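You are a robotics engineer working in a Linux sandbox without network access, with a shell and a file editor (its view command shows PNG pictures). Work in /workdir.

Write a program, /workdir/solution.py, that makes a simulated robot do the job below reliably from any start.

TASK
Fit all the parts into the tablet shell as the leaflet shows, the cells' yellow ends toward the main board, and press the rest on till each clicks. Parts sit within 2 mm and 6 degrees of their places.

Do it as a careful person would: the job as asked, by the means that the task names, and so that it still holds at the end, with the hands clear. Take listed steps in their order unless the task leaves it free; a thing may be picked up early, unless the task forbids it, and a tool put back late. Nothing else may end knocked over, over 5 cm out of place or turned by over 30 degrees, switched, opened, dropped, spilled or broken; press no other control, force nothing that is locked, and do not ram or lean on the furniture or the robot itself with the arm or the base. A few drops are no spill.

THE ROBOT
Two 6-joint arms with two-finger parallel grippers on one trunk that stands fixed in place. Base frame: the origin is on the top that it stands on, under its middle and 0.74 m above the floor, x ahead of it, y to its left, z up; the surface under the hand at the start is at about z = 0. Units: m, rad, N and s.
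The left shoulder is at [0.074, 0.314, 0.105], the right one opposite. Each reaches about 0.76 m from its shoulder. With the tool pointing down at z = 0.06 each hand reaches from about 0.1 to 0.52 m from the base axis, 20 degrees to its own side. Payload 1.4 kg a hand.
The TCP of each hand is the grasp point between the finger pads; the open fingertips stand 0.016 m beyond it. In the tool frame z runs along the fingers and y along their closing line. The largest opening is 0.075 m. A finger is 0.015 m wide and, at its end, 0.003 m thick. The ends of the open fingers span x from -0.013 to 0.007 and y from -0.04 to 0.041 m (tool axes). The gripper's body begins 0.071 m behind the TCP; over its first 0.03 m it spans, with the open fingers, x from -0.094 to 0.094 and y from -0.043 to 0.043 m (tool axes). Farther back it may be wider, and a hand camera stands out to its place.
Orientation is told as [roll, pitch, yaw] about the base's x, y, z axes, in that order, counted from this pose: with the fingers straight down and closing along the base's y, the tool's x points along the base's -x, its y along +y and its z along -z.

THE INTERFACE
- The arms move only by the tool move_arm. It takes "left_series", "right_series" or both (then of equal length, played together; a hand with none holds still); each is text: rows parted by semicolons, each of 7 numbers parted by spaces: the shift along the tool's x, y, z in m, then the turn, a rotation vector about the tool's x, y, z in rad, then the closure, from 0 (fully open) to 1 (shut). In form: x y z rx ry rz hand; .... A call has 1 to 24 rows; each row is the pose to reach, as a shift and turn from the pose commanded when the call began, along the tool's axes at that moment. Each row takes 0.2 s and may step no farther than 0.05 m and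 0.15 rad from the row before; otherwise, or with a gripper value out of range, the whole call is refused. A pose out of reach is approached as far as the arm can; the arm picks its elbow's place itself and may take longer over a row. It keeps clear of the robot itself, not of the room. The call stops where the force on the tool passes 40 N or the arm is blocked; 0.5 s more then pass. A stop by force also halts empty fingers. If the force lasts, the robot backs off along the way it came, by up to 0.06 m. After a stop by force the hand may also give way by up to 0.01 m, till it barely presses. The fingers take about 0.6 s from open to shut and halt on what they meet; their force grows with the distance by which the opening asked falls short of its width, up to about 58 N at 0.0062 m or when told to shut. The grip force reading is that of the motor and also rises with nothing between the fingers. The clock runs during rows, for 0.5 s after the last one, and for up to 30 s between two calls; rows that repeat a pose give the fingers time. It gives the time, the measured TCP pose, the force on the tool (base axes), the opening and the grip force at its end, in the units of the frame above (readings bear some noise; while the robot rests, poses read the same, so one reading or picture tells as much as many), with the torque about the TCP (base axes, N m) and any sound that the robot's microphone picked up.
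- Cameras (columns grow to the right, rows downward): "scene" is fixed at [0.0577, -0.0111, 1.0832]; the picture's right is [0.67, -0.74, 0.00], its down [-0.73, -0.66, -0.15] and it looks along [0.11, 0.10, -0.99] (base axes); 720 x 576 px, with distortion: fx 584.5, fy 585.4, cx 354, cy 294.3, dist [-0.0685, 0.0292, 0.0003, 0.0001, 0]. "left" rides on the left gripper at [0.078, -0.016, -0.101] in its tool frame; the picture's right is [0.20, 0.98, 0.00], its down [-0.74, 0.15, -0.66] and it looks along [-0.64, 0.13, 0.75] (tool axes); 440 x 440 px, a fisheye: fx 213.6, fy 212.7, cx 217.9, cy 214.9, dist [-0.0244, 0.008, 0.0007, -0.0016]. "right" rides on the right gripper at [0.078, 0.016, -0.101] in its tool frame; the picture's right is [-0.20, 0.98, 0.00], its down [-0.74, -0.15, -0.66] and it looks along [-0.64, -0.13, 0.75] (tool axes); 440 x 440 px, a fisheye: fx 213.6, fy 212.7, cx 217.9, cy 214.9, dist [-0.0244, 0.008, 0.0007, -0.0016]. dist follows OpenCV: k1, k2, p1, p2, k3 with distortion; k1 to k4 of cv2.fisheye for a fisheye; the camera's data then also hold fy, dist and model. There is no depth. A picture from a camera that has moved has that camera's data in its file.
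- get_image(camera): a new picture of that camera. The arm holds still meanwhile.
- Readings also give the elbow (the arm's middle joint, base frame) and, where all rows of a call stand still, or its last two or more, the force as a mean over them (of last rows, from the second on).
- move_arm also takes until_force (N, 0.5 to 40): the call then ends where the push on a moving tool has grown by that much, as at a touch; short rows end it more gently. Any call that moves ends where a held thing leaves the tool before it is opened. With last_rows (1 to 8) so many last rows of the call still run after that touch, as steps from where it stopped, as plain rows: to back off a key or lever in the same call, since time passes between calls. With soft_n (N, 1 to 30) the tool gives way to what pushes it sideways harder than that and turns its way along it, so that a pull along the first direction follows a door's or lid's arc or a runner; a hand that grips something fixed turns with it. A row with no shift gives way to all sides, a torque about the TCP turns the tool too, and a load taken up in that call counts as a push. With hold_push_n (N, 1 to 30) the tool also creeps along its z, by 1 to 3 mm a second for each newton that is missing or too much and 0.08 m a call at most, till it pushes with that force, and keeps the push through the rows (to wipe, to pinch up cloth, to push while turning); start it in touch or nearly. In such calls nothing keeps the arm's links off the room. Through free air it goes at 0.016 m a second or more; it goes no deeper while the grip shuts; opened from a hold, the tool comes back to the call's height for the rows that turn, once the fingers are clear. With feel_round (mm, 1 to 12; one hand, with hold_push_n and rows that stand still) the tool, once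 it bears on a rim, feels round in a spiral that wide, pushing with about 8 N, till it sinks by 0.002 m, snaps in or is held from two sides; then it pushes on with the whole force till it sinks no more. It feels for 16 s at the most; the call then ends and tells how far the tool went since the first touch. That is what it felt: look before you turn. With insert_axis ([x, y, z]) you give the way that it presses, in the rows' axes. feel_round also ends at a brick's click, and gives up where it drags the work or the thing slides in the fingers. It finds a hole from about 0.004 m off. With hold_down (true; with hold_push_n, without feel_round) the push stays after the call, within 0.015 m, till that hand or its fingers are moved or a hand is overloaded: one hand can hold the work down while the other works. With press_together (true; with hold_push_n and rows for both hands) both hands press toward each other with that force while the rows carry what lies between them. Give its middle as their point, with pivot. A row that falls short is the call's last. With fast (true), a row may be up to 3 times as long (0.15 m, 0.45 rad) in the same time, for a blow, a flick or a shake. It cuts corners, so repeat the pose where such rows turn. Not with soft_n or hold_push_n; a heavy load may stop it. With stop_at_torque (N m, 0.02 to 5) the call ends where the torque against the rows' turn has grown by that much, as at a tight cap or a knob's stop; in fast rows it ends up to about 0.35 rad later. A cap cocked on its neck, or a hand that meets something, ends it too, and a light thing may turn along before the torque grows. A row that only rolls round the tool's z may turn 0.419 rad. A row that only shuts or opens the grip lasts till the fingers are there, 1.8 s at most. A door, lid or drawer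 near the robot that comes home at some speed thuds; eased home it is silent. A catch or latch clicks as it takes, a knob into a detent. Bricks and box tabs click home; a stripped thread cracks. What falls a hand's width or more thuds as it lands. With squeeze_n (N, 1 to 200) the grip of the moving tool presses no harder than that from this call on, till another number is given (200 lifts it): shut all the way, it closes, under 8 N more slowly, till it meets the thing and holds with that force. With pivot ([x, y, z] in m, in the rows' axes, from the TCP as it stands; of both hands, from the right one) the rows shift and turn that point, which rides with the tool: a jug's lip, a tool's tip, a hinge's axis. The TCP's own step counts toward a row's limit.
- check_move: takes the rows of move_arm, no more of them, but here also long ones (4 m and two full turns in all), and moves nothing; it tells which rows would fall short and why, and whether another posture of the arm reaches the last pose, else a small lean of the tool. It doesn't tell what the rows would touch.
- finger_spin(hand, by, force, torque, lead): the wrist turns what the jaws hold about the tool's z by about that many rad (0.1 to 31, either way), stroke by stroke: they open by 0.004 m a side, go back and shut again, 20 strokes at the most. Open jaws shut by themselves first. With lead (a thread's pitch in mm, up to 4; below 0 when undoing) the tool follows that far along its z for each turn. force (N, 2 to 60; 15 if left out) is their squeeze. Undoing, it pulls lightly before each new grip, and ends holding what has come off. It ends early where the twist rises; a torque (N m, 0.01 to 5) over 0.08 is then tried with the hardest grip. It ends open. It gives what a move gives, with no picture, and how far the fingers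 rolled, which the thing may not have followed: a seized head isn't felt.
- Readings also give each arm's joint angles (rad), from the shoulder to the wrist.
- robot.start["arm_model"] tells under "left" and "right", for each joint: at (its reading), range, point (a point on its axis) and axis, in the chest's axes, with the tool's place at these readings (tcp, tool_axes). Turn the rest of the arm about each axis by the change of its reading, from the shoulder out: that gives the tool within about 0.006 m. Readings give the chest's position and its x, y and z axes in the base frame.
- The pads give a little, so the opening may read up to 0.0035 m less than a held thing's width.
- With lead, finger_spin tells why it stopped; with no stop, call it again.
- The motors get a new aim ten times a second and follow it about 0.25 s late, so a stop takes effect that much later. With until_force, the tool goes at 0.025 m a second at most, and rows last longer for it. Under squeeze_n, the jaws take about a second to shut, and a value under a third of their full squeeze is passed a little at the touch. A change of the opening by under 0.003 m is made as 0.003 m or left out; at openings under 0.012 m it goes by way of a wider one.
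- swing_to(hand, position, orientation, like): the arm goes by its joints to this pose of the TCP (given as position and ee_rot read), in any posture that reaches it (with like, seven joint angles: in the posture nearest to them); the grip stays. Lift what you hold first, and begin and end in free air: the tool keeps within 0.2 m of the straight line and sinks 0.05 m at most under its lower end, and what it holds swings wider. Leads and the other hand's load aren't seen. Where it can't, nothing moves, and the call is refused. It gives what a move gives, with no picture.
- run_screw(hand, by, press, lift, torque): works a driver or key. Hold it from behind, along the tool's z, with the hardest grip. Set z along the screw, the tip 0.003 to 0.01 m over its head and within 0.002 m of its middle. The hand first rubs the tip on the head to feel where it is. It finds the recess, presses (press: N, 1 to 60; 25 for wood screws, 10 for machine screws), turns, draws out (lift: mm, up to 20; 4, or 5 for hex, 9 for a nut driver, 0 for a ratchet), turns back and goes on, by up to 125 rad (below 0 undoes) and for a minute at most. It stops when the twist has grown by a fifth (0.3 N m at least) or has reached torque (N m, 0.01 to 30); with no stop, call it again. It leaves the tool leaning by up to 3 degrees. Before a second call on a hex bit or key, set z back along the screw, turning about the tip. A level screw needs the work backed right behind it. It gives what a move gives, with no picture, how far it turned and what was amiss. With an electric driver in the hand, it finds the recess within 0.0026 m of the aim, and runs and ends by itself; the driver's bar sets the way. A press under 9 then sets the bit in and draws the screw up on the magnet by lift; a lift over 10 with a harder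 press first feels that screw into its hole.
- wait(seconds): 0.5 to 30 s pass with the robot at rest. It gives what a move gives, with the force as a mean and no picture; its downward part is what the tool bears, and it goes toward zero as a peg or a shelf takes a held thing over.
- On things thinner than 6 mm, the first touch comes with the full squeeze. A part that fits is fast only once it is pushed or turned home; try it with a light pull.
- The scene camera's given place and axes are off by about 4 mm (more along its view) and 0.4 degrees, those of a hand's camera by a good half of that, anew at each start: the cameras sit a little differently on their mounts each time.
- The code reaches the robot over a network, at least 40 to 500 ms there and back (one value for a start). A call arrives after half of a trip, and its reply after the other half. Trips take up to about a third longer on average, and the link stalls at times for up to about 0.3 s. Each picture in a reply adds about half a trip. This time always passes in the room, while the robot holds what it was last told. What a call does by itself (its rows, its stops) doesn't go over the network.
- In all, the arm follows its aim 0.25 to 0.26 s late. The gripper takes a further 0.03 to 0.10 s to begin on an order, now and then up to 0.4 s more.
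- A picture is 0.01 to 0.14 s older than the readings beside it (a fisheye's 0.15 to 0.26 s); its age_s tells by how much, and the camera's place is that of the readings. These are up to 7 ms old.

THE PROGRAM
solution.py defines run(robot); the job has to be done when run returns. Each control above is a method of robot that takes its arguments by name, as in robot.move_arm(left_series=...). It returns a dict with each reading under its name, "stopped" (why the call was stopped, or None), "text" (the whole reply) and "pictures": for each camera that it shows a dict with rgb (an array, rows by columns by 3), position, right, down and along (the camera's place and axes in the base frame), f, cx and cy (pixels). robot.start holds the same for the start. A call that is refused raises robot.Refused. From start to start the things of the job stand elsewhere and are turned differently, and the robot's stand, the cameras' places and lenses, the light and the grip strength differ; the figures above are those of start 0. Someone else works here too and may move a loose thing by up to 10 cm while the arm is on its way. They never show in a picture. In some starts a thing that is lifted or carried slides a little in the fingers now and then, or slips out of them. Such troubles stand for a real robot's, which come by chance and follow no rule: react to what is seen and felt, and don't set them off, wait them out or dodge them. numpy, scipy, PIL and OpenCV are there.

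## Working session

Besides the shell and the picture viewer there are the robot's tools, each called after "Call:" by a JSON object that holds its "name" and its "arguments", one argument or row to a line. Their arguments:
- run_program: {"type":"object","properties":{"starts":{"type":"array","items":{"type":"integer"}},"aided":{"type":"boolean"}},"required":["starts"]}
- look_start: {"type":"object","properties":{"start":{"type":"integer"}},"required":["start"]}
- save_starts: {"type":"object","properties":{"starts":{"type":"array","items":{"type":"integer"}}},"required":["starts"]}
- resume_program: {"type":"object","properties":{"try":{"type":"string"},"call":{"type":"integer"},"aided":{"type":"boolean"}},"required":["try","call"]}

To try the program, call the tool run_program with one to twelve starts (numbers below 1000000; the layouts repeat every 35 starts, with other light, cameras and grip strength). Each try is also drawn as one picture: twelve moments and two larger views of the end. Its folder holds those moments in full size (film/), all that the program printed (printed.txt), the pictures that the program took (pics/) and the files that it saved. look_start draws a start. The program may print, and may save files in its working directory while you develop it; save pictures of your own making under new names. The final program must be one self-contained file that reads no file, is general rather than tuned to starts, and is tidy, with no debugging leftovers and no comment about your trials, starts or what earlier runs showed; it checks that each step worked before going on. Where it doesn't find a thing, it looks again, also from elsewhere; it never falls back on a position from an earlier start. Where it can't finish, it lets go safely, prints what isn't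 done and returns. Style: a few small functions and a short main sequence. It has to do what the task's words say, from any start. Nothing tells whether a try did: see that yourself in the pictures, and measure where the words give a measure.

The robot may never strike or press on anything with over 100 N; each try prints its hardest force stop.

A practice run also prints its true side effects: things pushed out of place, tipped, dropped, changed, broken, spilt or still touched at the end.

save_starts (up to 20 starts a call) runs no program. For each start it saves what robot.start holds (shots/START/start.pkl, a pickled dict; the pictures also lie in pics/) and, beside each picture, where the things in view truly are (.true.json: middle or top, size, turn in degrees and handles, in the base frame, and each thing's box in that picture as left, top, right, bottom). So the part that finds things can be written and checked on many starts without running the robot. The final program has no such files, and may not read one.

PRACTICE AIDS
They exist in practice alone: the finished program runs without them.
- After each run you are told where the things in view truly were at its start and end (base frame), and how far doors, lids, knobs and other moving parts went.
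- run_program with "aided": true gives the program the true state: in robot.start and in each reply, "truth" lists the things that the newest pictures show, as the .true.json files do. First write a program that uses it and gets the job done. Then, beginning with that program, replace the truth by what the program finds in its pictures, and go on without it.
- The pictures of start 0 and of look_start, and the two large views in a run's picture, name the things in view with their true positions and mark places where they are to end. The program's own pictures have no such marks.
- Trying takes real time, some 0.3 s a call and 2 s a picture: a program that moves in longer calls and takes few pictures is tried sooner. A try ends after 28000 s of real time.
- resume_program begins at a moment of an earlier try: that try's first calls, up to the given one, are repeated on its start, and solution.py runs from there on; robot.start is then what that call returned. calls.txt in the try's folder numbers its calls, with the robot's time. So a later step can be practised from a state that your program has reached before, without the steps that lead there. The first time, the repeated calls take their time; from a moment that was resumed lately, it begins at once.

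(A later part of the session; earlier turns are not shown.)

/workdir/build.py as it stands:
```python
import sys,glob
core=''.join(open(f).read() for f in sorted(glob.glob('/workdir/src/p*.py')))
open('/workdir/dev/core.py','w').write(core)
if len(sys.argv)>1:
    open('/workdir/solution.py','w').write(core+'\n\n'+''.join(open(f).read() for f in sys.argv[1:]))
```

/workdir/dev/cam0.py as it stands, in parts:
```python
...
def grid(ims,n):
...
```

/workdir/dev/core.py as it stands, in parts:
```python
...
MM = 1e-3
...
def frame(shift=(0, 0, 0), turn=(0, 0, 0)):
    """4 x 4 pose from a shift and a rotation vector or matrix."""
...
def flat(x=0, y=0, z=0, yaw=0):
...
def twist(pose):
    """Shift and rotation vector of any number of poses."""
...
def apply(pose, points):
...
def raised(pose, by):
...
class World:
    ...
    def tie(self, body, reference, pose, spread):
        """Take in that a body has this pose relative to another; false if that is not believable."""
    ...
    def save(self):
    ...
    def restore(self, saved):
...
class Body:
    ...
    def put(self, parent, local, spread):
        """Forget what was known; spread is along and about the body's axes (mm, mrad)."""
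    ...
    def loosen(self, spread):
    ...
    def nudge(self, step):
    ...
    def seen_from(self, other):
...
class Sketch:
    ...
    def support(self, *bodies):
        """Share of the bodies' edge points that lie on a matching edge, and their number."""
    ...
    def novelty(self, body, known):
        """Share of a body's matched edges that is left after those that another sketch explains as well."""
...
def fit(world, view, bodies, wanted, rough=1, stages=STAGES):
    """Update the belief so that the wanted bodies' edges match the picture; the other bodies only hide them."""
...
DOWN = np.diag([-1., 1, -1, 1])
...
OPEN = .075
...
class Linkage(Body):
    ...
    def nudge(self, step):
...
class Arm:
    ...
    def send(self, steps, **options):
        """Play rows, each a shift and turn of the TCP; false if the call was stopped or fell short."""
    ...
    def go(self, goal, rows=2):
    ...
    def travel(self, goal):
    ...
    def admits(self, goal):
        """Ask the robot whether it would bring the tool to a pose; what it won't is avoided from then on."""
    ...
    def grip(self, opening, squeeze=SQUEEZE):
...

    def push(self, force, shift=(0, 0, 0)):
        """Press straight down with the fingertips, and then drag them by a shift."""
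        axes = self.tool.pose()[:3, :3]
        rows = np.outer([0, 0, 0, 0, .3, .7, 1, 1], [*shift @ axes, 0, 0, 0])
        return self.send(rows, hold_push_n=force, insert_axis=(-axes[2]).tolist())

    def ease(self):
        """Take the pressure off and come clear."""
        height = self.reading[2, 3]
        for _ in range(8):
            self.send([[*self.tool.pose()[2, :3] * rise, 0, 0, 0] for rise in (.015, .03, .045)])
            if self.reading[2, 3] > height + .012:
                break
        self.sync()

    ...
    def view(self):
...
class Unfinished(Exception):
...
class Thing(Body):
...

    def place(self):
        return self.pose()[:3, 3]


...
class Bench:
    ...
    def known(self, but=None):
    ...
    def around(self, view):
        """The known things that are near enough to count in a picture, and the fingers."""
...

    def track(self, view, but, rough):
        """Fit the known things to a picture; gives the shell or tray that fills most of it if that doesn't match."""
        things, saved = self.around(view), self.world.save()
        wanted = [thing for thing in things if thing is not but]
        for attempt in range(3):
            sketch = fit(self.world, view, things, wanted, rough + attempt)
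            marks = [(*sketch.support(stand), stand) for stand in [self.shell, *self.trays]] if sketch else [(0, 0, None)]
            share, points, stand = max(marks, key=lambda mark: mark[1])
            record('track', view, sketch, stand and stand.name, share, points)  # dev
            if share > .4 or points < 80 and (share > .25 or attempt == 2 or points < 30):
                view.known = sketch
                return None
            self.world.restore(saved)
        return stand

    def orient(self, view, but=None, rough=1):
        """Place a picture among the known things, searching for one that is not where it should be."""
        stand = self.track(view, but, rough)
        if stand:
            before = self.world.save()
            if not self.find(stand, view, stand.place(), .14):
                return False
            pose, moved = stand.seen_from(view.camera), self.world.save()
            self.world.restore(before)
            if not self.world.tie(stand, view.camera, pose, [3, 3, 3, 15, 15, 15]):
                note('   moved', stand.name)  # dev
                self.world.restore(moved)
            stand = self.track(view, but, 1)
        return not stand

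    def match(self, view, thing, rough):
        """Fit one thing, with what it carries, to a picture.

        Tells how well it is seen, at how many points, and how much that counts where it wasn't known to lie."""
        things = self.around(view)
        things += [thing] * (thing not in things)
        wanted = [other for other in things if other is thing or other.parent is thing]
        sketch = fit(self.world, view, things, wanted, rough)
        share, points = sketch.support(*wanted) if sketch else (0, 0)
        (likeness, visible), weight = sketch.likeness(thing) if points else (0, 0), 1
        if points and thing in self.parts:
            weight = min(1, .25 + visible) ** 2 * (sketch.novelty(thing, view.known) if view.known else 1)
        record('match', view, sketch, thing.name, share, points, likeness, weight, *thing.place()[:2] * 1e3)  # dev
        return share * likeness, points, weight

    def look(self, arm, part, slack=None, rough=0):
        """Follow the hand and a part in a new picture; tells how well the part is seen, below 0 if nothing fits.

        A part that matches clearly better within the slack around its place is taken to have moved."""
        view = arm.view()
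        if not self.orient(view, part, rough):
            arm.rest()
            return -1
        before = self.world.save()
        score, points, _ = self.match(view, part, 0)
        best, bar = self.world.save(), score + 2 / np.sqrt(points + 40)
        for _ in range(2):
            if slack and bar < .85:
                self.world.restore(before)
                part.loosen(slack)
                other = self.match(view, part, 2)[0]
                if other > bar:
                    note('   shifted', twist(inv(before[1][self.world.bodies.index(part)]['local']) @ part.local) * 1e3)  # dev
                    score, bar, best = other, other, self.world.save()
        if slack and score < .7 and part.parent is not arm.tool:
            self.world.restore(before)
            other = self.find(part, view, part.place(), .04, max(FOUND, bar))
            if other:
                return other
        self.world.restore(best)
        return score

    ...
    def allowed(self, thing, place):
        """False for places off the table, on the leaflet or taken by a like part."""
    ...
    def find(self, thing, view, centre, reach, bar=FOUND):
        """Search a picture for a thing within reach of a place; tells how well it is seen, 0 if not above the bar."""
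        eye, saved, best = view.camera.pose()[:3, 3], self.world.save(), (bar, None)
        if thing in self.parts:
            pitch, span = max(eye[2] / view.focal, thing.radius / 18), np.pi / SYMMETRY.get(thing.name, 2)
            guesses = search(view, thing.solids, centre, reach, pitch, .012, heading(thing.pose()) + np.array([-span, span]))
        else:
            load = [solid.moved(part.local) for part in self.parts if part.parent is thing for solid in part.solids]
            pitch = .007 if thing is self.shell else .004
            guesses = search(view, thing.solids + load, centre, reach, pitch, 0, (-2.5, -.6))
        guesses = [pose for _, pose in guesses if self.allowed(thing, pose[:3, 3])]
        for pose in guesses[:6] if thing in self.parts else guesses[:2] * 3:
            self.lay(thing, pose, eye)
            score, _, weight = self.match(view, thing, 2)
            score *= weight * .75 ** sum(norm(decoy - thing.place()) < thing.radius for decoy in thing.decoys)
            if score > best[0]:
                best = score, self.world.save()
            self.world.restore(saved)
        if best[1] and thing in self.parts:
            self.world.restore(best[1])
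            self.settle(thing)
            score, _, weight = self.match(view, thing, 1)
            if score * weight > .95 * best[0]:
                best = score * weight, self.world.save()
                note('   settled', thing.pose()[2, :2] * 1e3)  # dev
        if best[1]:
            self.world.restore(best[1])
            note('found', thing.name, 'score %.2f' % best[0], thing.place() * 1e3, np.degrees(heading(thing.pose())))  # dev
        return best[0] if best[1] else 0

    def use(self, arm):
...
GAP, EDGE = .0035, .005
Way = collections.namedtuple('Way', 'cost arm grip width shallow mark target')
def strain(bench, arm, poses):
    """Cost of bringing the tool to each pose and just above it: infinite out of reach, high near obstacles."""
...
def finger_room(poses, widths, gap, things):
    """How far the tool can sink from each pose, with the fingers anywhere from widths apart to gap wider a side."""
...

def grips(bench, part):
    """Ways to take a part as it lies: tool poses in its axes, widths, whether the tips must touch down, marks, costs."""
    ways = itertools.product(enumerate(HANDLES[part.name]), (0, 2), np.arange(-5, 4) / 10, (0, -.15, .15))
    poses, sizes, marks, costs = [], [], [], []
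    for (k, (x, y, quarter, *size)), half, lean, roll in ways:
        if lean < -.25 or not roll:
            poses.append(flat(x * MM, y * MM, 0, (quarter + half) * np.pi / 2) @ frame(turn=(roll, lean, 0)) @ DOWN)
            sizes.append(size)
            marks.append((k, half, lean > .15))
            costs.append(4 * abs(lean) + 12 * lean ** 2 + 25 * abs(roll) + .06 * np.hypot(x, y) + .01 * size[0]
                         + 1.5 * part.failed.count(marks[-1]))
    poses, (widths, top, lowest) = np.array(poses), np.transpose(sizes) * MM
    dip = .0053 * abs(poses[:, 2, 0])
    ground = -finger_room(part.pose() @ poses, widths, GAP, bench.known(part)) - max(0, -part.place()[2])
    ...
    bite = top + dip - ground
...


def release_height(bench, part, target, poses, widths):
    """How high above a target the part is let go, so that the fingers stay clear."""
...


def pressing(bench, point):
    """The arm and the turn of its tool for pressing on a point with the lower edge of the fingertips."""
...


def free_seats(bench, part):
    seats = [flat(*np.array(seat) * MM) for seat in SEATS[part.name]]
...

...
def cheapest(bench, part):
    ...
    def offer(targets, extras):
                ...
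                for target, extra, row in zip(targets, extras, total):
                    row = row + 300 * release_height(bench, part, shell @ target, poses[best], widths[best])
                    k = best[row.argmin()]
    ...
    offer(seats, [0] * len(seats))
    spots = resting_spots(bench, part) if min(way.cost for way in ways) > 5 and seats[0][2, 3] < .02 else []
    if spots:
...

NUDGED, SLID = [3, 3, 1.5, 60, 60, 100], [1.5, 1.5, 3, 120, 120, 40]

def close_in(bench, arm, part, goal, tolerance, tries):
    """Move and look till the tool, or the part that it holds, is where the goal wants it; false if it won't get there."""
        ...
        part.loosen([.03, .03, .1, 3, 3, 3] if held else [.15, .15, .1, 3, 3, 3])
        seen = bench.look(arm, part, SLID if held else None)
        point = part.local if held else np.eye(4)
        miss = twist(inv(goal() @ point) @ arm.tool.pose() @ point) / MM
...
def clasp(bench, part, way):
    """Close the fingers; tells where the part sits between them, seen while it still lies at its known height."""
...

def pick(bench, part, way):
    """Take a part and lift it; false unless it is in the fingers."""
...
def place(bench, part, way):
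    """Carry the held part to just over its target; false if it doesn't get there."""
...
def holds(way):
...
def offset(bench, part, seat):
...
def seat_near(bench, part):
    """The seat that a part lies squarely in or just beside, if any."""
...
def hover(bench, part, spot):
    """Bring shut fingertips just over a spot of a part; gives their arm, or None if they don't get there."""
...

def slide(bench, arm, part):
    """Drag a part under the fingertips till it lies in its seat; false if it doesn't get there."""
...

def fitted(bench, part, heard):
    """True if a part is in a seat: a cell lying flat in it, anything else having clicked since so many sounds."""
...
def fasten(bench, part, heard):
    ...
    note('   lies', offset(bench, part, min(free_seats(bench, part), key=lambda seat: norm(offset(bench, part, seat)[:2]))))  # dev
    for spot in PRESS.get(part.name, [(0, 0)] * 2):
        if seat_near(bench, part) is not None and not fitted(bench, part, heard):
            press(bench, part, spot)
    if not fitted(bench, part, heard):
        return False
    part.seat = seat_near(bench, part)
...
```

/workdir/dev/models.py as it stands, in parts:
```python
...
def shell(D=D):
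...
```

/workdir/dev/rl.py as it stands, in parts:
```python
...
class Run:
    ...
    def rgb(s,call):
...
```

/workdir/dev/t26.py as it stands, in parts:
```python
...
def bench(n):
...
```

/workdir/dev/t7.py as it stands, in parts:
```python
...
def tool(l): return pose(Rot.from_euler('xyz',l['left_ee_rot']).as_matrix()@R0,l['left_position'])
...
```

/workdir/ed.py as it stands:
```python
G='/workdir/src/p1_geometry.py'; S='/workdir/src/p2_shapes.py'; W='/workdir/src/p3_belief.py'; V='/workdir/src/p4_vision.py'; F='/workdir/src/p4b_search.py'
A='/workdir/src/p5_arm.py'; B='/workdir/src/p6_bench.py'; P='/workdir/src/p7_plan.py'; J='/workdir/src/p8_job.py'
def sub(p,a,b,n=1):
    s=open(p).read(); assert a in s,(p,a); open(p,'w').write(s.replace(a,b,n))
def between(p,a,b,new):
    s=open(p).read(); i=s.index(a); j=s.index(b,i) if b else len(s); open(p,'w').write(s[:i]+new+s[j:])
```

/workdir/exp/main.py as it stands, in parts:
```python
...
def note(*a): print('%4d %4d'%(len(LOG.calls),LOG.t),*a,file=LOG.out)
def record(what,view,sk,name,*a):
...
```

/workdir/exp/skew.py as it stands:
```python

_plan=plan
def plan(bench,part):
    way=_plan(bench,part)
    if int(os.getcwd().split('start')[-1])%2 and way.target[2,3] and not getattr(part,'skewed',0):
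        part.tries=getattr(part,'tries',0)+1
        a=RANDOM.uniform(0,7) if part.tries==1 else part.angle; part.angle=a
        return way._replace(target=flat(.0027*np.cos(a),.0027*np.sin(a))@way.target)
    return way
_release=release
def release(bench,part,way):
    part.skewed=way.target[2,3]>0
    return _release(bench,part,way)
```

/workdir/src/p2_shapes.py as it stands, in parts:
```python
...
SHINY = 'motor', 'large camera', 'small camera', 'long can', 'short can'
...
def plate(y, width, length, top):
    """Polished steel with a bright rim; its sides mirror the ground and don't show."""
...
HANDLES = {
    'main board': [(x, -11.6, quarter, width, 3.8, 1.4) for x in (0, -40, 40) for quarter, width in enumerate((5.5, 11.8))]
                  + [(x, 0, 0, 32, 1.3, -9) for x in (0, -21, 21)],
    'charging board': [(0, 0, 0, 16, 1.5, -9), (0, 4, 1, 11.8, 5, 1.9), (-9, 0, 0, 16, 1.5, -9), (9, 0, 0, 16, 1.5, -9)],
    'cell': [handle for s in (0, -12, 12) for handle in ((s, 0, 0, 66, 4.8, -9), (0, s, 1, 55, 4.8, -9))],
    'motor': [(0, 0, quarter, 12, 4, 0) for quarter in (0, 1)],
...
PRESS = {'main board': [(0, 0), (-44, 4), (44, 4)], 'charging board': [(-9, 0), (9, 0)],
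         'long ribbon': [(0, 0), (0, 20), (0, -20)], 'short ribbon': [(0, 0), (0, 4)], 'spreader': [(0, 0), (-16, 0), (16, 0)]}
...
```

```bash
cd /workdir && python3 - <<'E'
from ed import *
between(B,"    def track(self, view, but, rough):","    def match(self","""    def track(self, view, but, rough):
        \"\"\"Fit the known things, but some, to a picture; gives the shell or tray that fills most of it if that doesn't match.\"\"\"
        things, saved = self.around(view), self.world.save()
        wanted = [thing for thing in things if thing not in but and thing.parent not in but[1:]]
        for attempt in range(3):
            sketch = fit(self.world, view, things, wanted, rough + attempt)
            marks = [(*sketch.support(stand), stand) for stand in [self.shell, *self.trays]] if sketch else [(0, 0, None)]
            share, points, stand = max(marks, key=lambda mark: mark[1])
            record('track', view, sketch, stand and stand.name, share, points)  # dev
            if share > .4 or points < 80 and (share > .25 or attempt == 2 or points < 30):
                view.known = sketch
                return None
            self.world.restore(saved)
        return stand

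    def orient(self, view, part=None, rough=1):
        \"\"\"Place a picture among the known things other than a part, searching for one that is not where it should be.\"\"\"
        stand = self.track(view, [part], rough)
        if not stand:
            return True
        before = self.world.save()
        if not self.find(stand, view, stand.place(), .14):
            return stand not in (self.shell, part and part.parent) and not self.track(view, [part, stand], 1)
        pose, moved = stand.seen_from(view.camera), self.world.save()
        self.world.restore(before)
        if not self.world.tie(stand, view.camera, pose, [3, 3, 3, 15, 15, 15]):
            note('   moved', stand.name)  # dev
            self.world.restore(moved)
        return not self.track(view, [part], 1)

""")
sub(B,"""        if points and thing in self.parts:
            weight = min(1, .25 + visible) ** 2 * (sketch.novelty(thing, view.known) if view.known else 1)
""","""        if points and thing in self.parts:
            weight = min(1, .25 + visible) ** 2 * (sketch.novelty(thing, view.known) if view.known else 1)
        elif points:
            weight = min(1, points / 250)
""")
sub(B,"guesses = [pose for _, pose in guesses if self.allowed(thing, pose[:3, 3])]",
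"guesses = [pose for _, pose in guesses if abs(pose[:2, 3] - centre[:2]).max() < reach + .01 and self.allowed(thing, pose[:3, 3])]")

sub(A,"""    def push(self, force, shift=(0, 0, 0)):
        \"\"\"Press straight down with the fingertips, and then drag them by a shift.\"\"\"
        axes = self.tool.pose()[:3, :3]
        rows = np.outer([0, 0, 0, 0, .3, .7, 1, 1], [*shift @ axes, 0, 0, 0])
        return self.send(rows, hold_push_n=force, insert_axis=(-axes[2]).tolist())
""","""    def push(self, force):
        \"\"\"Press straight down with the fingertips.\"\"\"
        return self.send(np.zeros((8, 6)), hold_push_n=force, insert_axis=(-self.tool.pose()[2, :3]).tolist())

    def shift(self, by, shares):
        \"\"\"Move the aim by these shares of a shift, wherever it lies.\"\"\"
        self.send(np.outer(shares, [*by @ self.tool.pose()[:3, :3], 0, 0, 0]))
""")
sub(A,"self.send([[*self.tool.pose()[2, :3] * rise, 0, 0, 0] for rise in (.015, .03, .045)])","self.shift((0, 0, .015), (1, 2, 3))")

between(P,"def grips(bench, part):","def release_height","""def grips(bench, part, pose, gap=GAP):
    \"\"\"Ways to take a part at a pose: tool poses in its axes, widths, whether the tips must touch down, marks, costs.\"\"\"
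    ways = itertools.product(enumerate(HANDLES[part.name]), (0, 2), np.arange(-5, 4) / 10, (0, -.15, .15))
    poses, sizes, marks, costs = [], [], [], []
    for (k, (x, y, quarter, *size)), half, lean, roll in ways:
        if lean < -.25 or not roll:
            poses.append(flat(x * MM, y * MM, 0, (quarter + half) * np.pi / 2) @ frame(turn=(roll, lean, 0)) @ DOWN)
            sizes.append(size)
            marks.append((k, half, lean > .15))
            costs.append(4 * abs(lean) + 12 * lean ** 2 + 25 * abs(roll) + .06 * np.hypot(x, y) + .01 * size[0]
                         + 1.5 * part.failed.count(marks[-1]))
    poses, (widths, top, lowest) = np.array(poses), np.transpose(sizes) * MM
    dip = .0053 * abs(poses[:, 2, 0])
    ground = -finger_room(pose @ poses, widths, gap, bench.known(part)) - max(0, -pose[2, 3])
    ground = np.maximum(ground, lowest + dip)
    bite = top + dip - ground
    shallow = bite < .004
    poses[:, 2, 3] = np.where(shallow, ground, np.maximum(top - .0045 + dip / 2, ground + .0007))
    return poses, widths, shallow, marks, costs + np.maximum(0, .003 - bite) * 700 + 4 * (bite < .0016) + 8 * (bite < .0005)


""")
between(P,"def pressing(bench, point):","def free_seats","""def choose(bench, poses, costs):
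    \"\"\"The arm and the number of the cheapest tool pose that the robot agrees to; None if there is none.\"\"\"
    while True:
        total = [costs + strain(bench, arm, poses) + 3 * arm.parked + norm(twist(inv(arm.tool.pose()) @ poses)[:, 3:], axis=1) / 2
                 for arm in bench.arms]
        a, k = np.unravel_index(np.argmin(total), np.shape(total))
        if total[a][k] == np.inf:
            return None, None
        if bench.use(bench.arms[a]).admits(poses[k]):
            return bench.arms[a], k


def pressing(bench, point):
    \"\"\"The arm and the turn of its tool for pressing on a point with the lower edge of the fingertips.\"\"\"
    ways = list(itertools.product(np.arange(16) * np.pi / 8, (-.12, -.25, -.4, -.55, .12, .25)))
    turns = np.array([flat(yaw=yaw) @ frame(turn=(0, lean, 0)) @ DOWN @ flat(np.sign(lean) * EDGE) for yaw, lean in ways])
    arm, k = choose(bench, flat(*point) @ turns, np.array([5 * abs(lean) + (lean > 0) for _, lean in ways]))
    if arm is None:
        raise Unfinished('a seat is out of reach')
    return arm, turns[k]


""")
sub(P,"grips(bench, part)\n    shell","grips(bench, part, part.pose())\n    shell")
sub(P,"row = row + 300 * release_height","row = row + 500 * release_height")
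sub(P,"min(way.cost for way in ways) > 5","min(way.cost for way in ways) > 5.7")

sub(J,"[1.5, 1.5, 3, 120, 120, 40]","[1.5, .5, 2, 60, 100, 30]")
sub(J,"""        seen = bench.look(arm, part, SLID if held else None)
""","""        seen = bench.look(arm, part, SLID if held else None, blind=held and part.name in SHINY)
""")
sub(B,"def look(self, arm, part, slack=None, rough=0):","def look(self, arm, part, slack=None, rough=0, blind=False):")
sub(B,"""is taken to have moved.\"\"\"""","""is taken to have moved.
        A blind look follows the hand alone.\"\"\"""")
sub(B,"""            return -1
        before""","""            return -1
        if blind:
            return 0
        before""")
between(J,"def pick(bench, part, way):","def place(","""def descend(bench, part, way, pose, gap=GAP):
    \"\"\"Bring the open fingers down to where they are to shut, given the pose to take the part at.\"\"\"
    arm, above = way.arm, lambda height: lambda: raised(pose() @ way.grip, height)
    arm.grip(min(OPEN, way.width + 2 * gap + .001))
    return (close_in(bench, arm, part, above(.011), [1.3, 1.3, 3, 40, 40, 40], 4)
            and close_in(bench, arm, part, above(.002 * way.shallow), [2, 1.5 if gap == GAP else .5, 1.3 + way.shallow, 60, 60, 40], 4))


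def tucked(bench, part):
    \"\"\"The shift that draws a part out from under the shell's edge; zero if it is free.\"\"\"
    ticks = np.linspace(-1, 1, 21)
    x, y, z = apply(part.seen_from(bench.shell), part.corners.max(0) * list(itertools.product(ticks, ticks, [0]))).T
    depth = np.where((abs(x) < .125) & (z < .014), .085 - abs(y), 0).max()
    return bench.shell.pose()[:3, 1] * np.sign(y.mean()) * (depth + .004) * (depth > 0)


def pick(bench, part, way):
    \"\"\"Take a part and lift it; false unless it is in the fingers.\"\"\"
    if not descend(bench, part, way, part.pose):
        return False
    arm, held, aside = way.arm, clasp(bench, part, way), tucked(bench, part)
    if held is not None and aside.any():
        note('   tucked', aside * 1e3)  # dev
        arm.shift(aside + (0, 0, .005), (.2, .5, .8, 1, 1))
    if way.shallow or aside.any():
        arm.ease()
    else:
        arm.go(raised(arm.tool.pose(), .035), 4)
    if held is not None and holds(way):
        part.put(arm.tool, held, [.15, .15, .5, 25, 25, 10])
    return part.parent is arm.tool


""")
between(J,"def slide(","def fitted(","""def centre(bench, part, seat):
    \"\"\"Shift a part that lies beside its seat by shutting the fingers on it with the hand over the seat; false if they can't.\"\"\"
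    off, home = offset(bench, part, seat)[:3] * (MM, MM, 0), lambda: raised(bench.shell.pose() @ seat, MM / 2)
    gap = .002 + max(.0016, abs(off).max())
    poses, widths, shallow, marks, costs = grips(bench, part, home(), gap)
    across = abs(poses[:, :3, 1] @ off)
    useful = (across > min(.0008, .6 * norm(off))) & (costs < 9) & (widths / 2 + across < OPEN / 2 - MM)
    arm, k = choose(bench, home() @ poses, np.where(useful, costs - 2000 * across, np.inf))
    if arm is None:
        return False
    way = Way(0, arm, poses[k], widths[k], shallow[k], marks[k], seat)
    note('   centre', off * 1e3, arm.side, way.mark, way.shallow)  # dev
    arm.opening = opening = min(OPEN, way.width + 2 * gap + .001)
    arm.travel(raised(home() @ way.grip, .025))
    bench.look(arm, part, NUDGED, 1)
    if descend(bench, part, way, home, gap):
        if way.shallow:
            arm.push(4)
        arm.grip(0, 10)
        note('   squeezed', arm.width, twist(inv(home() @ way.grip) @ arm.tool.pose()) * 1e3)  # dev
        arm.grip(opening)
        closing = way.grip[:3, 1]
        part.nudge(np.r_[-closing * (closing @ off), 0, 0, 0])
    arm.ease()
    part.loosen([1, 1, .7, 30, 30, 20])
    bench.look(arm, part, NUDGED, 1)
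    note('   centred', offset(bench, part, seat))  # dev
    return True


def press(bench, part, spot):
    \"\"\"Press a spot of a part, ever harder, till it clicks.\"\"\"
    arm, heard = hover(bench, part, spot), len(bench.sounds)
    if arm is None:
        return
    for force in (13, 22, 30, 30):
        if 'snap' in bench.sounds[heard:] or not arm.push(force):
            break
        note('   press', spot, force, arm.force, bench.sounds[heard:])  # dev
    arm.ease()
    if 'snap' not in bench.sounds[heard:]:
        part.loosen([.7, .7, .7, 20, 20, 20])
        bench.look(arm, part, NUDGED, 1)


""")
between(J,"    for spot in PRESS.get(part.name, [(0, 0)] * 2):","    if not fitted(bench, part, heard):\n        return False","""    spots, doubtful = itertools.cycle(PRESS.get(part.name, [(0, 0)])), part.name == 'cell'
    for _ in range(6):
        seat = seat_near(bench, part)
        if seat is None or fitted(bench, part, heard):
            break
        miss = norm(offset(bench, part, seat)[:2])
        if (doubtful or miss > 1.1) and centre(bench, part, seat):
            doubtful = part.name == 'cell'
        elif miss < 1.6 and part.name != 'cell':
            press(bench, part, next(spots))
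            doubtful = True
        else:
            break
""")
E
python3 build.py; cat ls.py; cd dev; cat > t72.py <<'E'
from t26 import *
for n in range(35):
    B=bench(n); L=[p for p in B.parts if p.found and not p.parent]
    print(n,[(p.name[0],round(norm(tucked(B,p))*1e3)) for p in L if tucked(B,p).any()],[(p.name[0],round(p.place()[2]*1e3)) for p in L if p.place()[2]>.002],end=' | ')
E
python3 t72.py
```

```text
import sys,glob,re
# ls.py RUN [START...] : one line per attempt
for f in sorted(glob.glob('/workdir/runs/%03d_start*/log.txt'%int(sys.argv[1]))):
    s=f.split('start')[1].split('/')[0]
    if len(sys.argv)>2 and s not in sys.argv[2:]: continue
    out=[]; cur=''
    for l in open(f):
        w=l.split()
        if len(w)<3 or not w[0].isdigit():
            if 'Error' in l: out.append(l.strip()[:100])
            continue
        k=w[2]
        if 'head pan' in l and l.count("', '")==0 and l.count('", ')==0: continue
        if k=='PART':
            if cur: out.append(cur)
            cur='%s:%s'%(w[0],''.join(x[:2] for x in w[3:-1]))
        elif k=='plan': cur+=' '+w[4][0].upper()+w[3].split('.')[0]
        elif k=='closed': cur+=' c'
        elif k=='drop': cur+=' LOST' if 'False' in l else 'd'
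        elif k=='press': cur+='P' if 'snap' in l else 'p'
        elif k=='slid': cur+='s'
        elif k=='DONE': cur+='+'
        elif k=='found' and cur: cur+=' f'
        elif k in('moved','SECURE'): cur+=' '+k
        elif k=='!': cur+=' !'+('left' if 'left the tool' in l else 'lean' if 'leant' in l or 'blocked' in l else 'chk' if 'check_move' in l else 'reach' if 'out of reach' in l else 'pop' if 'pop' in l else 'thud' if 'thud' in l else 'force' if 'force' in l else l.split('[')[1][:30])
        elif k=='late': cur+='~'
        elif k=='END': cur+=' END'+w[0]
    out.append(cur)
    print(s,'|',' | '.join(re.sub(r' [LR][0-4] cdp*P?\+$','',o) if 1 else o for o in out))
0 [('c', 22)] [('c', 7), ('m', 4)] | 1 [] [('c', 4)] | 2 [] [] | 3 [('m', 7)] [('m', 3)] | 4 [] [('c', 8)] | 5 [] [('c', 3)] | 6 [] [] | 7 [('c', 20), ('c', 22)] [('c', 4), ('c', 4), ('m', 12)] | 8 [] [('c', 4)] | 9 [('c', 20)] [('c', 4), ('c', 4)] | 10 [] [] | 11 [] [('c', 7), ('m', 7)] | 12 [] [('m', 3)] | 13 [] [('m', 8)] | 14 [] [('c', 3)] | 15 [('c', 13)] [('c', 4), ('c', 4), ('m', 14)] | 16 [('m', 27)] [('c', 3), ('m', 3)] | 17 [('c', 12)] [('c', 3), ('c', 4), ('m', 3)] | 18 [('c', 14)] [] | 19 [] [('c', 4)] | 20 [('c', 26)] [('c', 4), ('c', 4)] | 21 [] [('c', 8), ('m', 13)] | 22 [('c', 18)] [('c', 9)] | 23 [('c', 17)] [('c', 4), ('m', 5)] | 24 [] [] | 25 [] [] | 26 [('c', 8)] [('c', 7), ('m', 10)] | 27 [] [('c', 7), ('c', 12)] | 28 [] [] | 29 [] [('c', 7), ('c', 4), ('m', 11)] | 30 [] [('c', 4), ('m', 3)] | 31 [('c', 8)] [('c', 4), ('m', 11)] | 32 [] [('c', 3)] | 33 [] [('c', 3), ('c', 4)] | 34 [] [('c', 12)] | 
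```

```bash
cd /workdir && sed -i "s/elif k=='slid': cur+='s'/elif k=='centre': cur+='s'\n        elif k=='tucked': cur+='t'/" ls.py && python3 build.py exp/main.py exp/skew.py && python3 -m pyflakes solution.py 2>&1 | head
```

```text
python3.13: No module named pyflakes
```

Call:
{"name": "run_program", "arguments": {
  "starts": [210,226,254,217,221,232],
  "aided": true
}}

```text
start 210: the program ran to its end; ended at 951 s after 787 calls; force stops 0; side effects: none; picture: runs/026_start210/film.png
truly, at the start (base frame, m): battery cell middle [0.433, 0.047, 0.002], turned 119.0 degrees; battery cell middle [0.334, 0.469, 0.009], turned -56.0 degrees; main board middle [0.17, -0.243, 0.006], turned 61.0 degrees; short ribbon middle [0.231, -0.194, 0.013], turned -108.0 degrees; short ribbon middle [0.217, -0.236, 0.013], turned -108.0 degrees; speaker box middle [0.255, 0.44, 0.015], turned -96.0 degrees; speaker box middle [0.251, 0.396, 0.015], turned -96.0 degrees; speaker box middle [0.246, 0.352, 0.015], turned -96.0 degrees; speaker box middle [0.242, 0.308, 0.015], turned -96.0 degrees; large camera middle [0.179, 0.381, 0.015], turned -96.0 degrees; small camera middle [0.174, 0.331, 0.015], turned -96.0 degrees; vibration motor middle [0.184, 0.431, 0.014], turned -96.0 degrees; charging board middle [0.251, -0.131, 0.014], turned 72.0 degrees; long ribbon middle [0.345, -0.281, 0.013], turned -108.0 degrees; long shield can middle [0.3, -0.203, 0.013], turned -108.0 degrees; short shield can middle [0.318, -0.146, 0.013], turned -108.0 degrees
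truly, at the end (base frame, m): battery cell middle [0.301, 0.05, 0.02], turned -90.0 degrees; battery cell middle [0.301, 0.13, 0.02], turned -90.0 degrees; main board middle [0.363, 0.09, 0.021], turned -90.0 degrees; short ribbon middle [0.34, 0.13, 0.024], turned -91.0 degrees; short ribbon middle [0.34, 0.05, 0.024], turned -88.0 degrees; speaker box middle [0.363, 0.189, 0.021], turned -90.0 degrees; speaker box middle [0.267, -0.009, 0.021], turned -91.0 degrees; speaker box middle [0.363, -0.009, 0.021], turned -90.0 degrees; speaker box middle [0.267, 0.189, 0.021], turned -90.0 degrees; large camera middle [0.365, 0.16, 0.021], turned -91.0 degrees; small camera middle [0.365, 0.02, 0.02], turned -88.0 degrees; vibration motor middle [0.315, 0.189, 0.02], turned -89.0 degrees; charging board middle [0.248, 0.09, 0.02], turned -90.0 degrees; long ribbon middle [0.302, 0.09, 0.024], turned -90.0 degrees; long shield can middle [0.369, 0.114, 0.023], turned -91.0 degrees; short shield can middle [0.369, 0.068, 0.023], turned -91.0 degrees

start 226: the program ran to its end; ended at 974 s after 719 calls; force stops 0; side effects: none; picture: runs/026_start226/film.png
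truly, at the start (base frame, m): battery cell middle [0.084, 0.089, 0.005], turned 139.0 degrees; battery cell middle [0.453, 0.169, 0.002], turned 13.0 degrees; main board middle [0.206, -0.317, 0.005], turned -127.0 degrees; short ribbon middle [0.201, -0.511, 0.013], turned -84.0 degrees; short ribbon middle [0.205, -0.555, 0.013], turned -84.0 degrees; speaker box middle [0.214, 0.108, 0.015], turned -82.0 degrees; speaker box middle [0.22, 0.065, 0.015], turned -82.0 degrees; speaker box middle [0.226, 0.021, 0.015], turned -82.0 degrees; speaker box middle [0.232, -0.022, 0.015], turned -82.0 degrees; large camera middle [0.154, 0.033, 0.015], turned -82.0 degrees; small camera middle [0.161, -0.016, 0.015], turned -82.0 degrees; vibration motor middle [0.147, 0.083, 0.014], turned -82.0 degrees; charging board middle [0.194, -0.446, 0.014], turned 96.0 degrees; long ribbon middle [0.34, -0.545, 0.013], turned -84.0 degrees; long shield can middle [0.267, -0.491, 0.013], turned -84.0 degrees; short shield can middle [0.261, -0.432, 0.013], turned -84.0 degrees
truly, at the end (base frame, m): battery cell middle [0.301, -0.25, 0.02], turned -90.0 degrees; battery cell middle [0.301, -0.17, 0.02], turned -90.0 degrees; main board middle [0.363, -0.21, 0.021], turned -90.0 degrees; short ribbon middle [0.34, -0.17, 0.024], turned -89.0 degrees; short ribbon middle [0.34, -0.25, 0.024], turned -90.0 degrees; speaker box middle [0.363, -0.309, 0.021], turned -90.0 degrees; speaker box middle [0.267, -0.309, 0.021], turned -90.0 degrees; speaker box middle [0.363, -0.111, 0.021], turned -90.0 degrees; speaker box middle [0.267, -0.111, 0.021], turned -90.0 degrees; large camera middle [0.365, -0.14, 0.021], turned -91.0 degrees; small camera middle [0.365, -0.28,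 0.02], turned -90.0 degrees; vibration motor middle [0.315, -0.111, 0.02], turned -91.0 degrees; charging board middle [0.248, -0.21, 0.02], turned -90.0 degrees; long ribbon middle [0.302, -0.21, 0.024], turned -90.0 degrees; copper heat spreader middle [0.369, -0.207, 0.024], turned -90.0 degrees; leaflet middle [0.53, -0.279, 0.133], turned -91.0 degrees

start 254: the program ran to its end; ended at 2353 s after 1956 calls; force stops 0; side effects: none; picture: runs/026_start254/film.png
truly, at the start (base frame, m): battery cell middle [0.174, 0.169, 0.006], turned 84.0 degrees; battery cell middle [0.422, -0.015, 0.006], turned -148.0 degrees; main board middle [0.107, -0.051, 0.002], turned -114.0 degrees; short ribbon middle [0.202, -0.347, 0.013], turned -103.0 degrees; short ribbon middle [0.192, -0.39, 0.013], turned -103.0 degrees; speaker box middle [0.33, 0.301, 0.015], turned -105.0 degrees; speaker box middle [0.319, 0.258, 0.015], turned -105.0 degrees; speaker box middle [0.307, 0.216, 0.015], turned -105.0 degrees; speaker box middle [0.296, 0.173, 0.015], turned -105.0 degrees; large camera middle [0.245, 0.255, 0.015], turned -105.0 degrees; small camera middle [0.232, 0.207, 0.015], turned -105.0 degrees; vibration motor middle [0.258, 0.303, 0.014], turned -105.0 degrees; charging board middle [0.218, -0.283, 0.014], turned 77.0 degrees; long ribbon middle [0.323, -0.425, 0.013], turned -103.0 degrees; long shield can middle [0.272, -0.35, 0.013], turned -103.0 degrees; short shield can middle [0.285, -0.291, 0.013], turned -103.0 degrees
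truly, at the end (base frame, m): battery cell middle [0.301, -0.1, 0.02], turned -90.0 degrees; battery cell middle [0.301, -0.02, 0.02], turned -90.0 degrees; main board middle [0.363, -0.06, 0.021], turned -90.0 degrees; short ribbon middle [0.34, -0.1, 0.024], turned -90.0 degrees; short ribbon middle [0.34, -0.02, 0.024], turned -88.0 degrees; speaker box middle [0.363, -0.159, 0.021], turned -90.0 degrees; speaker box middle [0.267, -0.159, 0.021], turned -90.0 degrees; speaker box middle [0.363, 0.039, 0.021], turned -90.0 degrees; speaker box middle [0.267, 0.039, 0.021], turned -90.0 degrees; large camera middle [0.365, 0.01, 0.021], turned -90.0 degrees; small camera middle [0.365, -0.13, 0.02], turned -89.0 degrees; vibration motor middle [0.315, 0.039, 0.02], turned -91.0 degrees; charging board middle [0.248, -0.06, 0.02], turned -90.0 degrees; long ribbon middle [0.302, -0.06, 0.024], turned -90.0 degrees; copper heat spreader middle [0.369, -0.057, 0.024], turned -90.0 degrees

start 217: the program ran to its end; ended at 2834 s after 2550 calls; force stops 0; side effects: none; picture: runs/026_start217/film.png
truly, at the start (base frame, m): battery cell middle [0.423, -0.077, 0.006], turned 64.0 degrees; battery cell middle [0.214, -0.029, 0.006], turned 174.0 degrees; main board middle [0.358, -0.387, 0.014], turned 86.0 degrees; short ribbon middle [0.216, -0.373, 0.013], turned -90.0 degrees; short ribbon middle [0.216, -0.417, 0.013], turned -90.0 degrees; speaker box middle [0.241, 0.247, 0.015], turned -69.0 degrees; speaker box middle [0.257, 0.206, 0.015], turned -69.0 degrees; speaker box middle [0.272, 0.165, 0.015], turned -69.0 degrees; speaker box middle [0.287, 0.123, 0.015], turned -69.0 degrees; large camera middle [0.199, 0.161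, 0.015], turned -69.0 degrees; small camera middle [0.216, 0.114, 0.015], turned -69.0 degrees; vibration motor middle [0.181, 0.207, 0.014], turned -69.0 degrees; charging board middle [0.215, -0.307, 0.014], turned 90.0 degrees; long ribbon middle [0.351, -0.421, 0.013], turned -90.0 degrees; long shield can middle [0.284, -0.36, 0.013], turned -90.0 degrees; short shield can middle [0.283, -0.3, 0.013], turned -90.0 degrees
truly, at the end (base frame, m): battery cell middle [0.301, -0.15, 0.02], turned -90.0 degrees; battery cell middle [0.301, -0.07, 0.02], turned -90.0 degrees; main board middle [0.363, -0.11, 0.021], turned -90.0 degrees; short ribbon middle [0.215, -0.373, 0.013], turned -90.0 degrees; short ribbon middle [0.216, -0.417, 0.013], turned -90.0 degrees; speaker box middle [0.267, -0.011, 0.021], turned 90.0 degrees; speaker box middle [0.272, 0.165, 0.015], turned -69.0 degrees; speaker box middle [0.287, 0.123, 0.015], turned -69.0 degrees; large camera middle [0.365, -0.04, 0.021], turned -91.0 degrees; small camera middle [0.365, -0.18, 0.02], turned -92.0 degrees; vibration motor middle [0.315, -0.011, 0.02], turned -89.0 degrees; charging board middle [0.248, -0.11, 0.02], turned -90.0 degrees; long ribbon middle [0.353, -0.421, 0.013], turned -89.0 degrees; long shield can middle [0.283, -0.36, 0.013], turned -90.0 degrees; short shield can middle [0.283, -0.3, 0.013], turned -90.0 degrees; copper heat spreader middle [0.333, -0.329, 0.013], turned -90.0 degrees
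Stopped, as the speaker does not stay in its seat. Not fitted: speaker, speaker, speaker, speaker, spreader, long can, short can, short ribbon, short ribbon, long ribbon

start 221: the program ran to its end; ended at 2047 s after 1858 calls; force stops 0; side effects: none; picture: runs/026_start221/film.png
truly, at the start (base frame, m): battery cell middle [0.418, 0.173, 0.002], turned -93.0 degrees; battery cell middle [0.367, 0.075, 0.009], turned 71.0 degrees; main board middle [0.141, -0.447, 0.009], turned 47.0 degrees; short ribbon middle [0.176, -0.482, 0.013], turned -93.0 degrees; short ribbon middle [0.173, -0.526, 0.013], turned -93.0 degrees; speaker box middle [0.23, 0.144, 0.015], turned -101.0 degrees; speaker box middle [0.221, 0.101, 0.015], turned -101.0 degrees; speaker box middle [0.212, 0.058, 0.015], turned -101.0 degrees; speaker box middle [0.203, 0.015, 0.015], turned -101.0 degrees; large camera middle [0.148, 0.093, 0.015], turned -101.0 degrees; small camera middle [0.138, 0.044, 0.015], turned -101.0 degrees; vibration motor middle [0.158, 0.142, 0.014], turned -101.0 degrees; charging board middle [0.179, -0.416, 0.015], turned 87.0 degrees; long ribbon middle [0.308, -0.538, 0.013], turned -93.0 degrees; long shield can middle [0.244, -0.474, 0.013], turned -93.0 degrees; short shield can middle [0.248, -0.414, 0.013], turned -93.0 degrees
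truly, at the end (base frame, m): battery cell middle [0.418, 0.173, 0.002], turned -93.0 degrees; battery cell middle [0.367, 0.075, 0.009], turned 71.0 degrees; main board middle [0.363, -0.21, 0.023], turned -89.0 degrees; short ribbon middle [0.176, -0.482, 0.013], turned -93.0 degrees; short ribbon middle [0.173, -0.526, 0.013], turned -93.0 degrees; speaker box middle [0.23, 0.144, 0.015], turned -101.0 degrees; speaker box middle [0.221, 0.101, 0.015], turned -101.0 degrees; speaker box middle [0.212, 0.058, 0.015], turned -101.0 degrees; speaker box middle [0.203, 0.015, 0.015], turned -101.0 degrees; large camera middle [0.148, 0.093, 0.015], turned -101.0 degrees; small camera middle [0.138, 0.044, 0.015], turned -101.0 degrees; vibration motor middle [0.158, 0.142, 0.014], turned -101.0 degrees; charging board middle [0.358, -0.257, 0.023], turned -37.0 degrees; long ribbon middle [0.308, -0.538, 0.013], turned -93.0 degrees; long shield can middle [0.244, -0.474, 0.013], turned -93.0 degrees; short shield can middle [0.248, -0.414, 0.013], turned -93.0 degrees
Stopped, as the main board does not stay in its seat. Not fitted: cell, cell, speaker, speaker, speaker, speaker, motor, large camera, small camera, main board, spreader, long can, short can, charging board, short ribbon, short ribbon, long ribbon

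start 232: the program ran to its end; ended at 471 s after 139 calls; force stops 0; side effects: none; picture: runs/026_start232/film.png
truly, at the start (base frame, m): battery cell middle [0.407, 0.432, 0.011], turned -151.0 degrees; battery cell middle [0.433, 0.187, 0.002], turned 36.0 degrees; main board middle [0.151, -0.117, 0.004], turned 178.0 degrees; short ribbon middle [0.235, -0.2, 0.013], turned -90.0 degrees; short ribbon middle [0.236, -0.244, 0.013], turned -90.0 degrees; speaker box middle [0.33, 0.421, 0.015], turned -96.0 degrees; speaker box middle [0.325, 0.377, 0.015], turned -96.0 degrees; speaker box middle [0.32, 0.333, 0.015], turned -96.0 degrees; speaker box middle [0.315, 0.29, 0.015], turned -96.0 degrees; large camera middle [0.253, 0.363, 0.015], turned -96.0 degrees; small camera middle [0.248, 0.313, 0.015], turned -96.0 degrees; vibration motor middle [0.259, 0.413, 0.014], turned -96.0 degrees; charging board middle [0.235, -0.134, 0.014], turned 90.0 degrees; long ribbon middle [0.371, -0.247, 0.013], turned -90.0 degrees; long shield can middle [0.303, -0.186, 0.013], turned -90.0 degrees; short shield can middle [0.303, -0.126, 0.013], turned -90.0 degrees
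truly, at the end (base frame, m): battery cell middle [0.407, 0.432, 0.011], turned -151.0 degrees; battery cell middle [0.433, 0.187, 0.002], turned 36.0 degrees; main board middle [0.151, -0.117, 0.004], turned 178.0 degrees; short ribbon middle [0.235, -0.2, 0.013], turned -90.0 degrees; short ribbon middle [0.236, -0.244, 0.013], turned -90.0 degrees; speaker box middle [0.33, 0.421, 0.015], turned -96.0 degrees; speaker box middle [0.325, 0.377, 0.015], turned -96.0 degrees; speaker box middle [0.32, 0.333, 0.015], turned -96.0 degrees; speaker box middle [0.315, 0.29, 0.015], turned -96.0 degrees; large camera middle [0.253, 0.363, 0.015], turned -96.0 degrees; small camera middle [0.248, 0.313, 0.015], turned -96.0 degrees; vibration motor middle [0.259, 0.413, 0.014], turned -96.0 degrees; long ribbon middle [0.371, -0.247, 0.013], turned -90.0 degrees; copper heat spreader middle [0.353, -0.156, 0.013], turned -90.0 degrees
Stopped, as the cell is not found. Not fitted: cell, cell, speaker, speaker, speaker, speaker, motor, large camera, small camera, main board, spreader, long can, short can, charging board, short ribbon, short ribbon, long ribbon
```

```bash
cd /workdir && python3 ls.py 026
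```

```text
210 |  !lean !lean f f f | 23:mabo R6 cdpP+ | 68:chbo | 116:ce L2~ | 131:ce L2 c !left LOST f | 150:ce | 176:ce L3 ctd+ | 207:mo | 240:laca | 280:smca L8 !chk L9 !chk L9 !chk L10 !chk L10 !chk L10 cdppP+ | 325:sp | 359:sp | 394:sp | 427:sp | 465:loca R5 c~d~pP+ | 528:shca | 569:lori | 608:shri | 643:shri L4~~ | 657:shri | 698:sp R4 cdpppps !reachppp !lean+ END787
217 | 22:mabo R2 cdppppsppppspppps | 144:mabo | 187:chbo R6 cd | 213:chbo R2 cdsss | 295:chbo | 337:ce R2 ctdss+ | 399:ce L14 f | 443:ce R7 ctd | 471:ce R2 cds+ | 510:mo L2 cdspP+ | 564:laca L2 cdspP+ | 623:smca R2 cdsP+ | 679:sp L2 cdssppppspppps | 814:sp L1 cdppppsppppspppps | 932:sp L1 cdppppsppppspppps | 1043:sp L1 cdppppsppppspppps | 1158:sp L1 cdppppssppppspppp | 1298:sp L1 cdppppsppppspppps | 1436:sp L1 cdppppsppppspppps | 1554:sp L1 cdppppsppppspppps | 1684:sp L1 cdppppsppppspppps | 1824:sp L1 cdppppsppppspppps | 1954:sp L1 cdppppsppppspppps | 2073:sp L1 cdppppsppppspppps | 2185:sp L1 cdppppsppppspppps | 2307:sp L1 cdppppsppppspppps | 2431:sp L1 cdppppsppppspppps END2550
221 | 25:mabo R8 R2 cdsppppsppppspppp | 161:mabo R2 cdppppsppppspppps | 291:mabo R2 cdppppsppppspppps | 410:mabo R2 cdppppsppppspppps | 537:mabo R2 cdppppsppppspppps | 670:mabo R2 cdppppsppppspppps | 792:mabo R2 cdppppsppppspppps | 907:mabo R2 cdppppsppppspppps | 1028:mabo R2 cdppppsppppspppps | 1147:mabo R2 cdppppsppppspppps | 1266:mabo R2 cdppppsppppspppps | 1385:mabo R2 cdppppsppppspppps | 1502:mabo R2 cdppppsppppspppps | 1619:mabo R2 cdppppsppppspppps | 1737:mabo R2 cdppppsppppspppps END1858
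226 | 17:mabo R4 R4 R4 ctdpP+ | 70:chbo | 109:ce R5 cd+ | 139:ce L5 cd+ | 177:mo | 212:laca | 248:smca | 281:sp | 313:sp R1 cdppppspP+ | 374:sp | 406:sp | 452:loca | 486:shca | 533:lori | 571:shri | 607:shri R1 cd | 636:shri | 669:sp R2 cdP+ END719
232 |  !lean !lean f !lean !lean !lean !lean !lean !lean f END139
254 | 22:mabo R5 cdpP+ | 61:chbo R5 cdpppP+ | 105:ce R4 ct !reachd+ | 130:ce R2 !chk | 160:mo L2 cdppppspP+ | 235:laca | 274:smca L4 cd~ppP+ | 323:sp | 362:sp | 395:sp L3 c~dpppp+ | 439:sp L4 cd | 460:sp | 496:loca | 527:shca | 564:lori | 607:shri | 651:shri | 694:sp R2 cdppppsppppspppppppp | 835:sp R4 cdppppssppppspppp | 953:sp R2 cdppppsppppspppps | 1069:sp R9 cdppppsppppspppps | 1191:sp R9 c !leftppppss | 1256:sp L4 cdppppspppppppppppppppp | 1394:sp R4 cdppppspppppppppppppppp | 1519:sp R4 cdppppsppppspppps | 1645:sp R8 cdppppppppppppppppspppp | 1779:sp R9 cdppppsppppspppppppp | 1904:sp L6 cdpP+ END1956
```

```bash
cd /workdir && python3 lg.py 26 217 679 730 | cut -c1-150 | head -40; python3 lg.py 26 232 | cut -c1-220 | head -40
```

```text
679 DONE small camera [0.0 0. 0. -0.0 0.0 -0.4]
679 PART speaker 0
679 plan 2.3 left lean 0.0 (1, 0, np.False_) False [-99. -48. 18.]
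689 miss [1.8 -0.0 0.0 -3.2 -6.8 4.6] 0.91
691 miss [1.5 1.4 1.8 -6.3 3.4 1.6] 0.91
693 miss [-0.6 -0.4 -0.9 2.6 -1.9 1.9] 0.96
695 miss [-0.5 -0.0 -0.0 0.4 0.0 -3.8] 0.89
696 closed 0.0194 [0.08 0.51 0.02 -0.01 -0.49 3.86] plan z 1.0 [0.8 -0.3 1.]
697 clasp [-0.1 -0.0 1.5 6.2 -7.0 -2.5]
700 in hand [-0.14 -0.04 1.5 7.02 -9.21 -4.47] release 0.0033 0.91
702 miss [-0.8 0.5 -0.1 10.0 -1.8 1.3] 0.85
704 miss [-2.4 -1.1 -1.2 -2.3 11.2 -6.5] 0.82
706 miss [-0.3 0.4 0.0 7.6 0.1 -1.8] 0.82
706 drop [-0.3 0.4 3.3 7.6 0.1 -1.8]
709 lies [3.0 0.7 0.1 -1.8 -30.5 30.3]
710 centre [3.0 0.7 0.] left (1, 0, np.False_) False
715 miss [-0.6 0.1 -1.2 4.2 -1.2 -0.2] 0.90
717 miss [-1.0 -0.1 -0.2 -1.1 0.5 -1.7] 0.75
718 squeezed 0.0 [-1.2 -0.8 1.3 2.1 -0.2 -6.0]
722 centred [1.2 0.3 0.5 -11.4 -62.6 23.5]
723 centre [1.2 0.3 0.] left (1, 0, np.False_) False
728 miss [0.7 0.1 -0.2 3.3 0.5 -0.8] 0.48
730 miss [-0.6 -1.7 0.3 5.1 -1. -0.7] 0.33
8 found shell score 0.9 [301.6 86.1 -0.] -86.63905566618313
9 scene [301.6 86.1 -0.] -86.63905566618313
14 found left tray score 0.7 [335.4 348.3 -0.1] -95.48849638288706
14 settled [-37.1 -10.5]
14 found main board score 0.8 [155.0 -126.7 0.0] 177.71111650212816
15 ! move_arm ["left hand out of reach, approached as far as the arm can: row 16 (row 16: the arm would meet the robot's body; short by 0.0 m and 0.0 rad)", 'the left forearm leant on something, up to 13 N']
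16 ! swing_to ['the left forearm leant on something, up to 12 N']
23 found right tray score 0.8 [319.9 -187.6 -0.2] -89.15634182388015
28 ! move_arm ["left hand out of reach, approached as far as the arm can: row 24 (row 24: the arm would meet the robot's body; short by 0.0 m and 0.0 rad)", 'the left forearm leant on something, up to 14 N']
29 ! swing_to ['the left forearm leant on something, up to 13 N']
40 ! move_arm ["left hand out of reach, approached as far as the arm can: row 24 (row 24: the arm would meet the robot's body; short by 0.0 m and 0.0 rad)", 'the left forearm leant on something, up to 15 N']
41 ! swing_to ['the left forearm leant on something, up to 14 N']
45 ! move_arm ["left hand out of reach, approached as far as the arm can: row 24 (row 24: the arm would meet the robot's body; short by 0.0 m and 0.0 rad)", 'the left forearm leant on something, up to 16 N']
46 ! swing_to ['the left forearm leant on something, up to 15 N']
94 found cell score 0.5 [442.1 175.8 0.4] 33.502368798246124
139 END cpu 67.681313166
```

```bash
cd /workdir/dev && cat ov.py && cat t50.py && python3 - <<'E'
from rl import *
R=Run(26,221); G=[i+1 for i,c in enumerate(R.calls) if c[0]=='get_image']
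cs=[min(G,key=lambda g:abs(g-c)) for c in (30,42,46,50,58,64)]; print(cs)
save('a',grid([R.rgb(c)[:330] for c in cs],3))
E
```

```text
from rl import *
import sys
# ov.py RUN START calls [name] [size] [raw]
R=Run(int(sys.argv[1]),sys.argv[2]); ims=[]; size=int(sys.argv[5]) if len(sys.argv)>5 else 400
for c in eval(sys.argv[3]):
    c=max(k for k in R.by if k<=c); w,v,B,name=R.case(c); name=sys.argv[4] if len(sys.argv)>4 and sys.argv[4]!='-' else name
    T=[b for b in B if b.name==name]; eye=v.camera.pose(); T=[min(T,key=lambda b:norm(b.pose()[:3,3]-apply(eye,[0,.03,.12])))]
    for d in ((0,1) if 'raw' in sys.argv else (1,)): ims.append(wire(v,B,T,size=size,draw=d))
save('a',grid(ims,min(len(ims),max(1,1300//size))))
from rl import *
import sys
R=Run(int(sys.argv[1]),sys.argv[2]); key=sys.argv[5]
for c in range(int(sys.argv[3]),int(sys.argv[4])+1):
    n,k,r=R.calls[c-1]
    if isinstance(r,str): print(c,n,r[:80]); continue
    side='left' if 'left_series' in k or k.get('camera')=='left' or k.get('hand')=='left' else 'right'
    t=[(x['centre'],x['yaw'],x['tilt'],x['foot_top_z']) for x in r.get('truth',[]) if key in x['name']]
    print(c,n,side,r.get('t'),r.get(side+'_position'),r.get(side+'_grip_width'),r.get(side+'_contact_force'),[l for l in r['text'].split('\n') if 'heard' in l],t)
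[29, 41, 46, 50, 58, 64]
```

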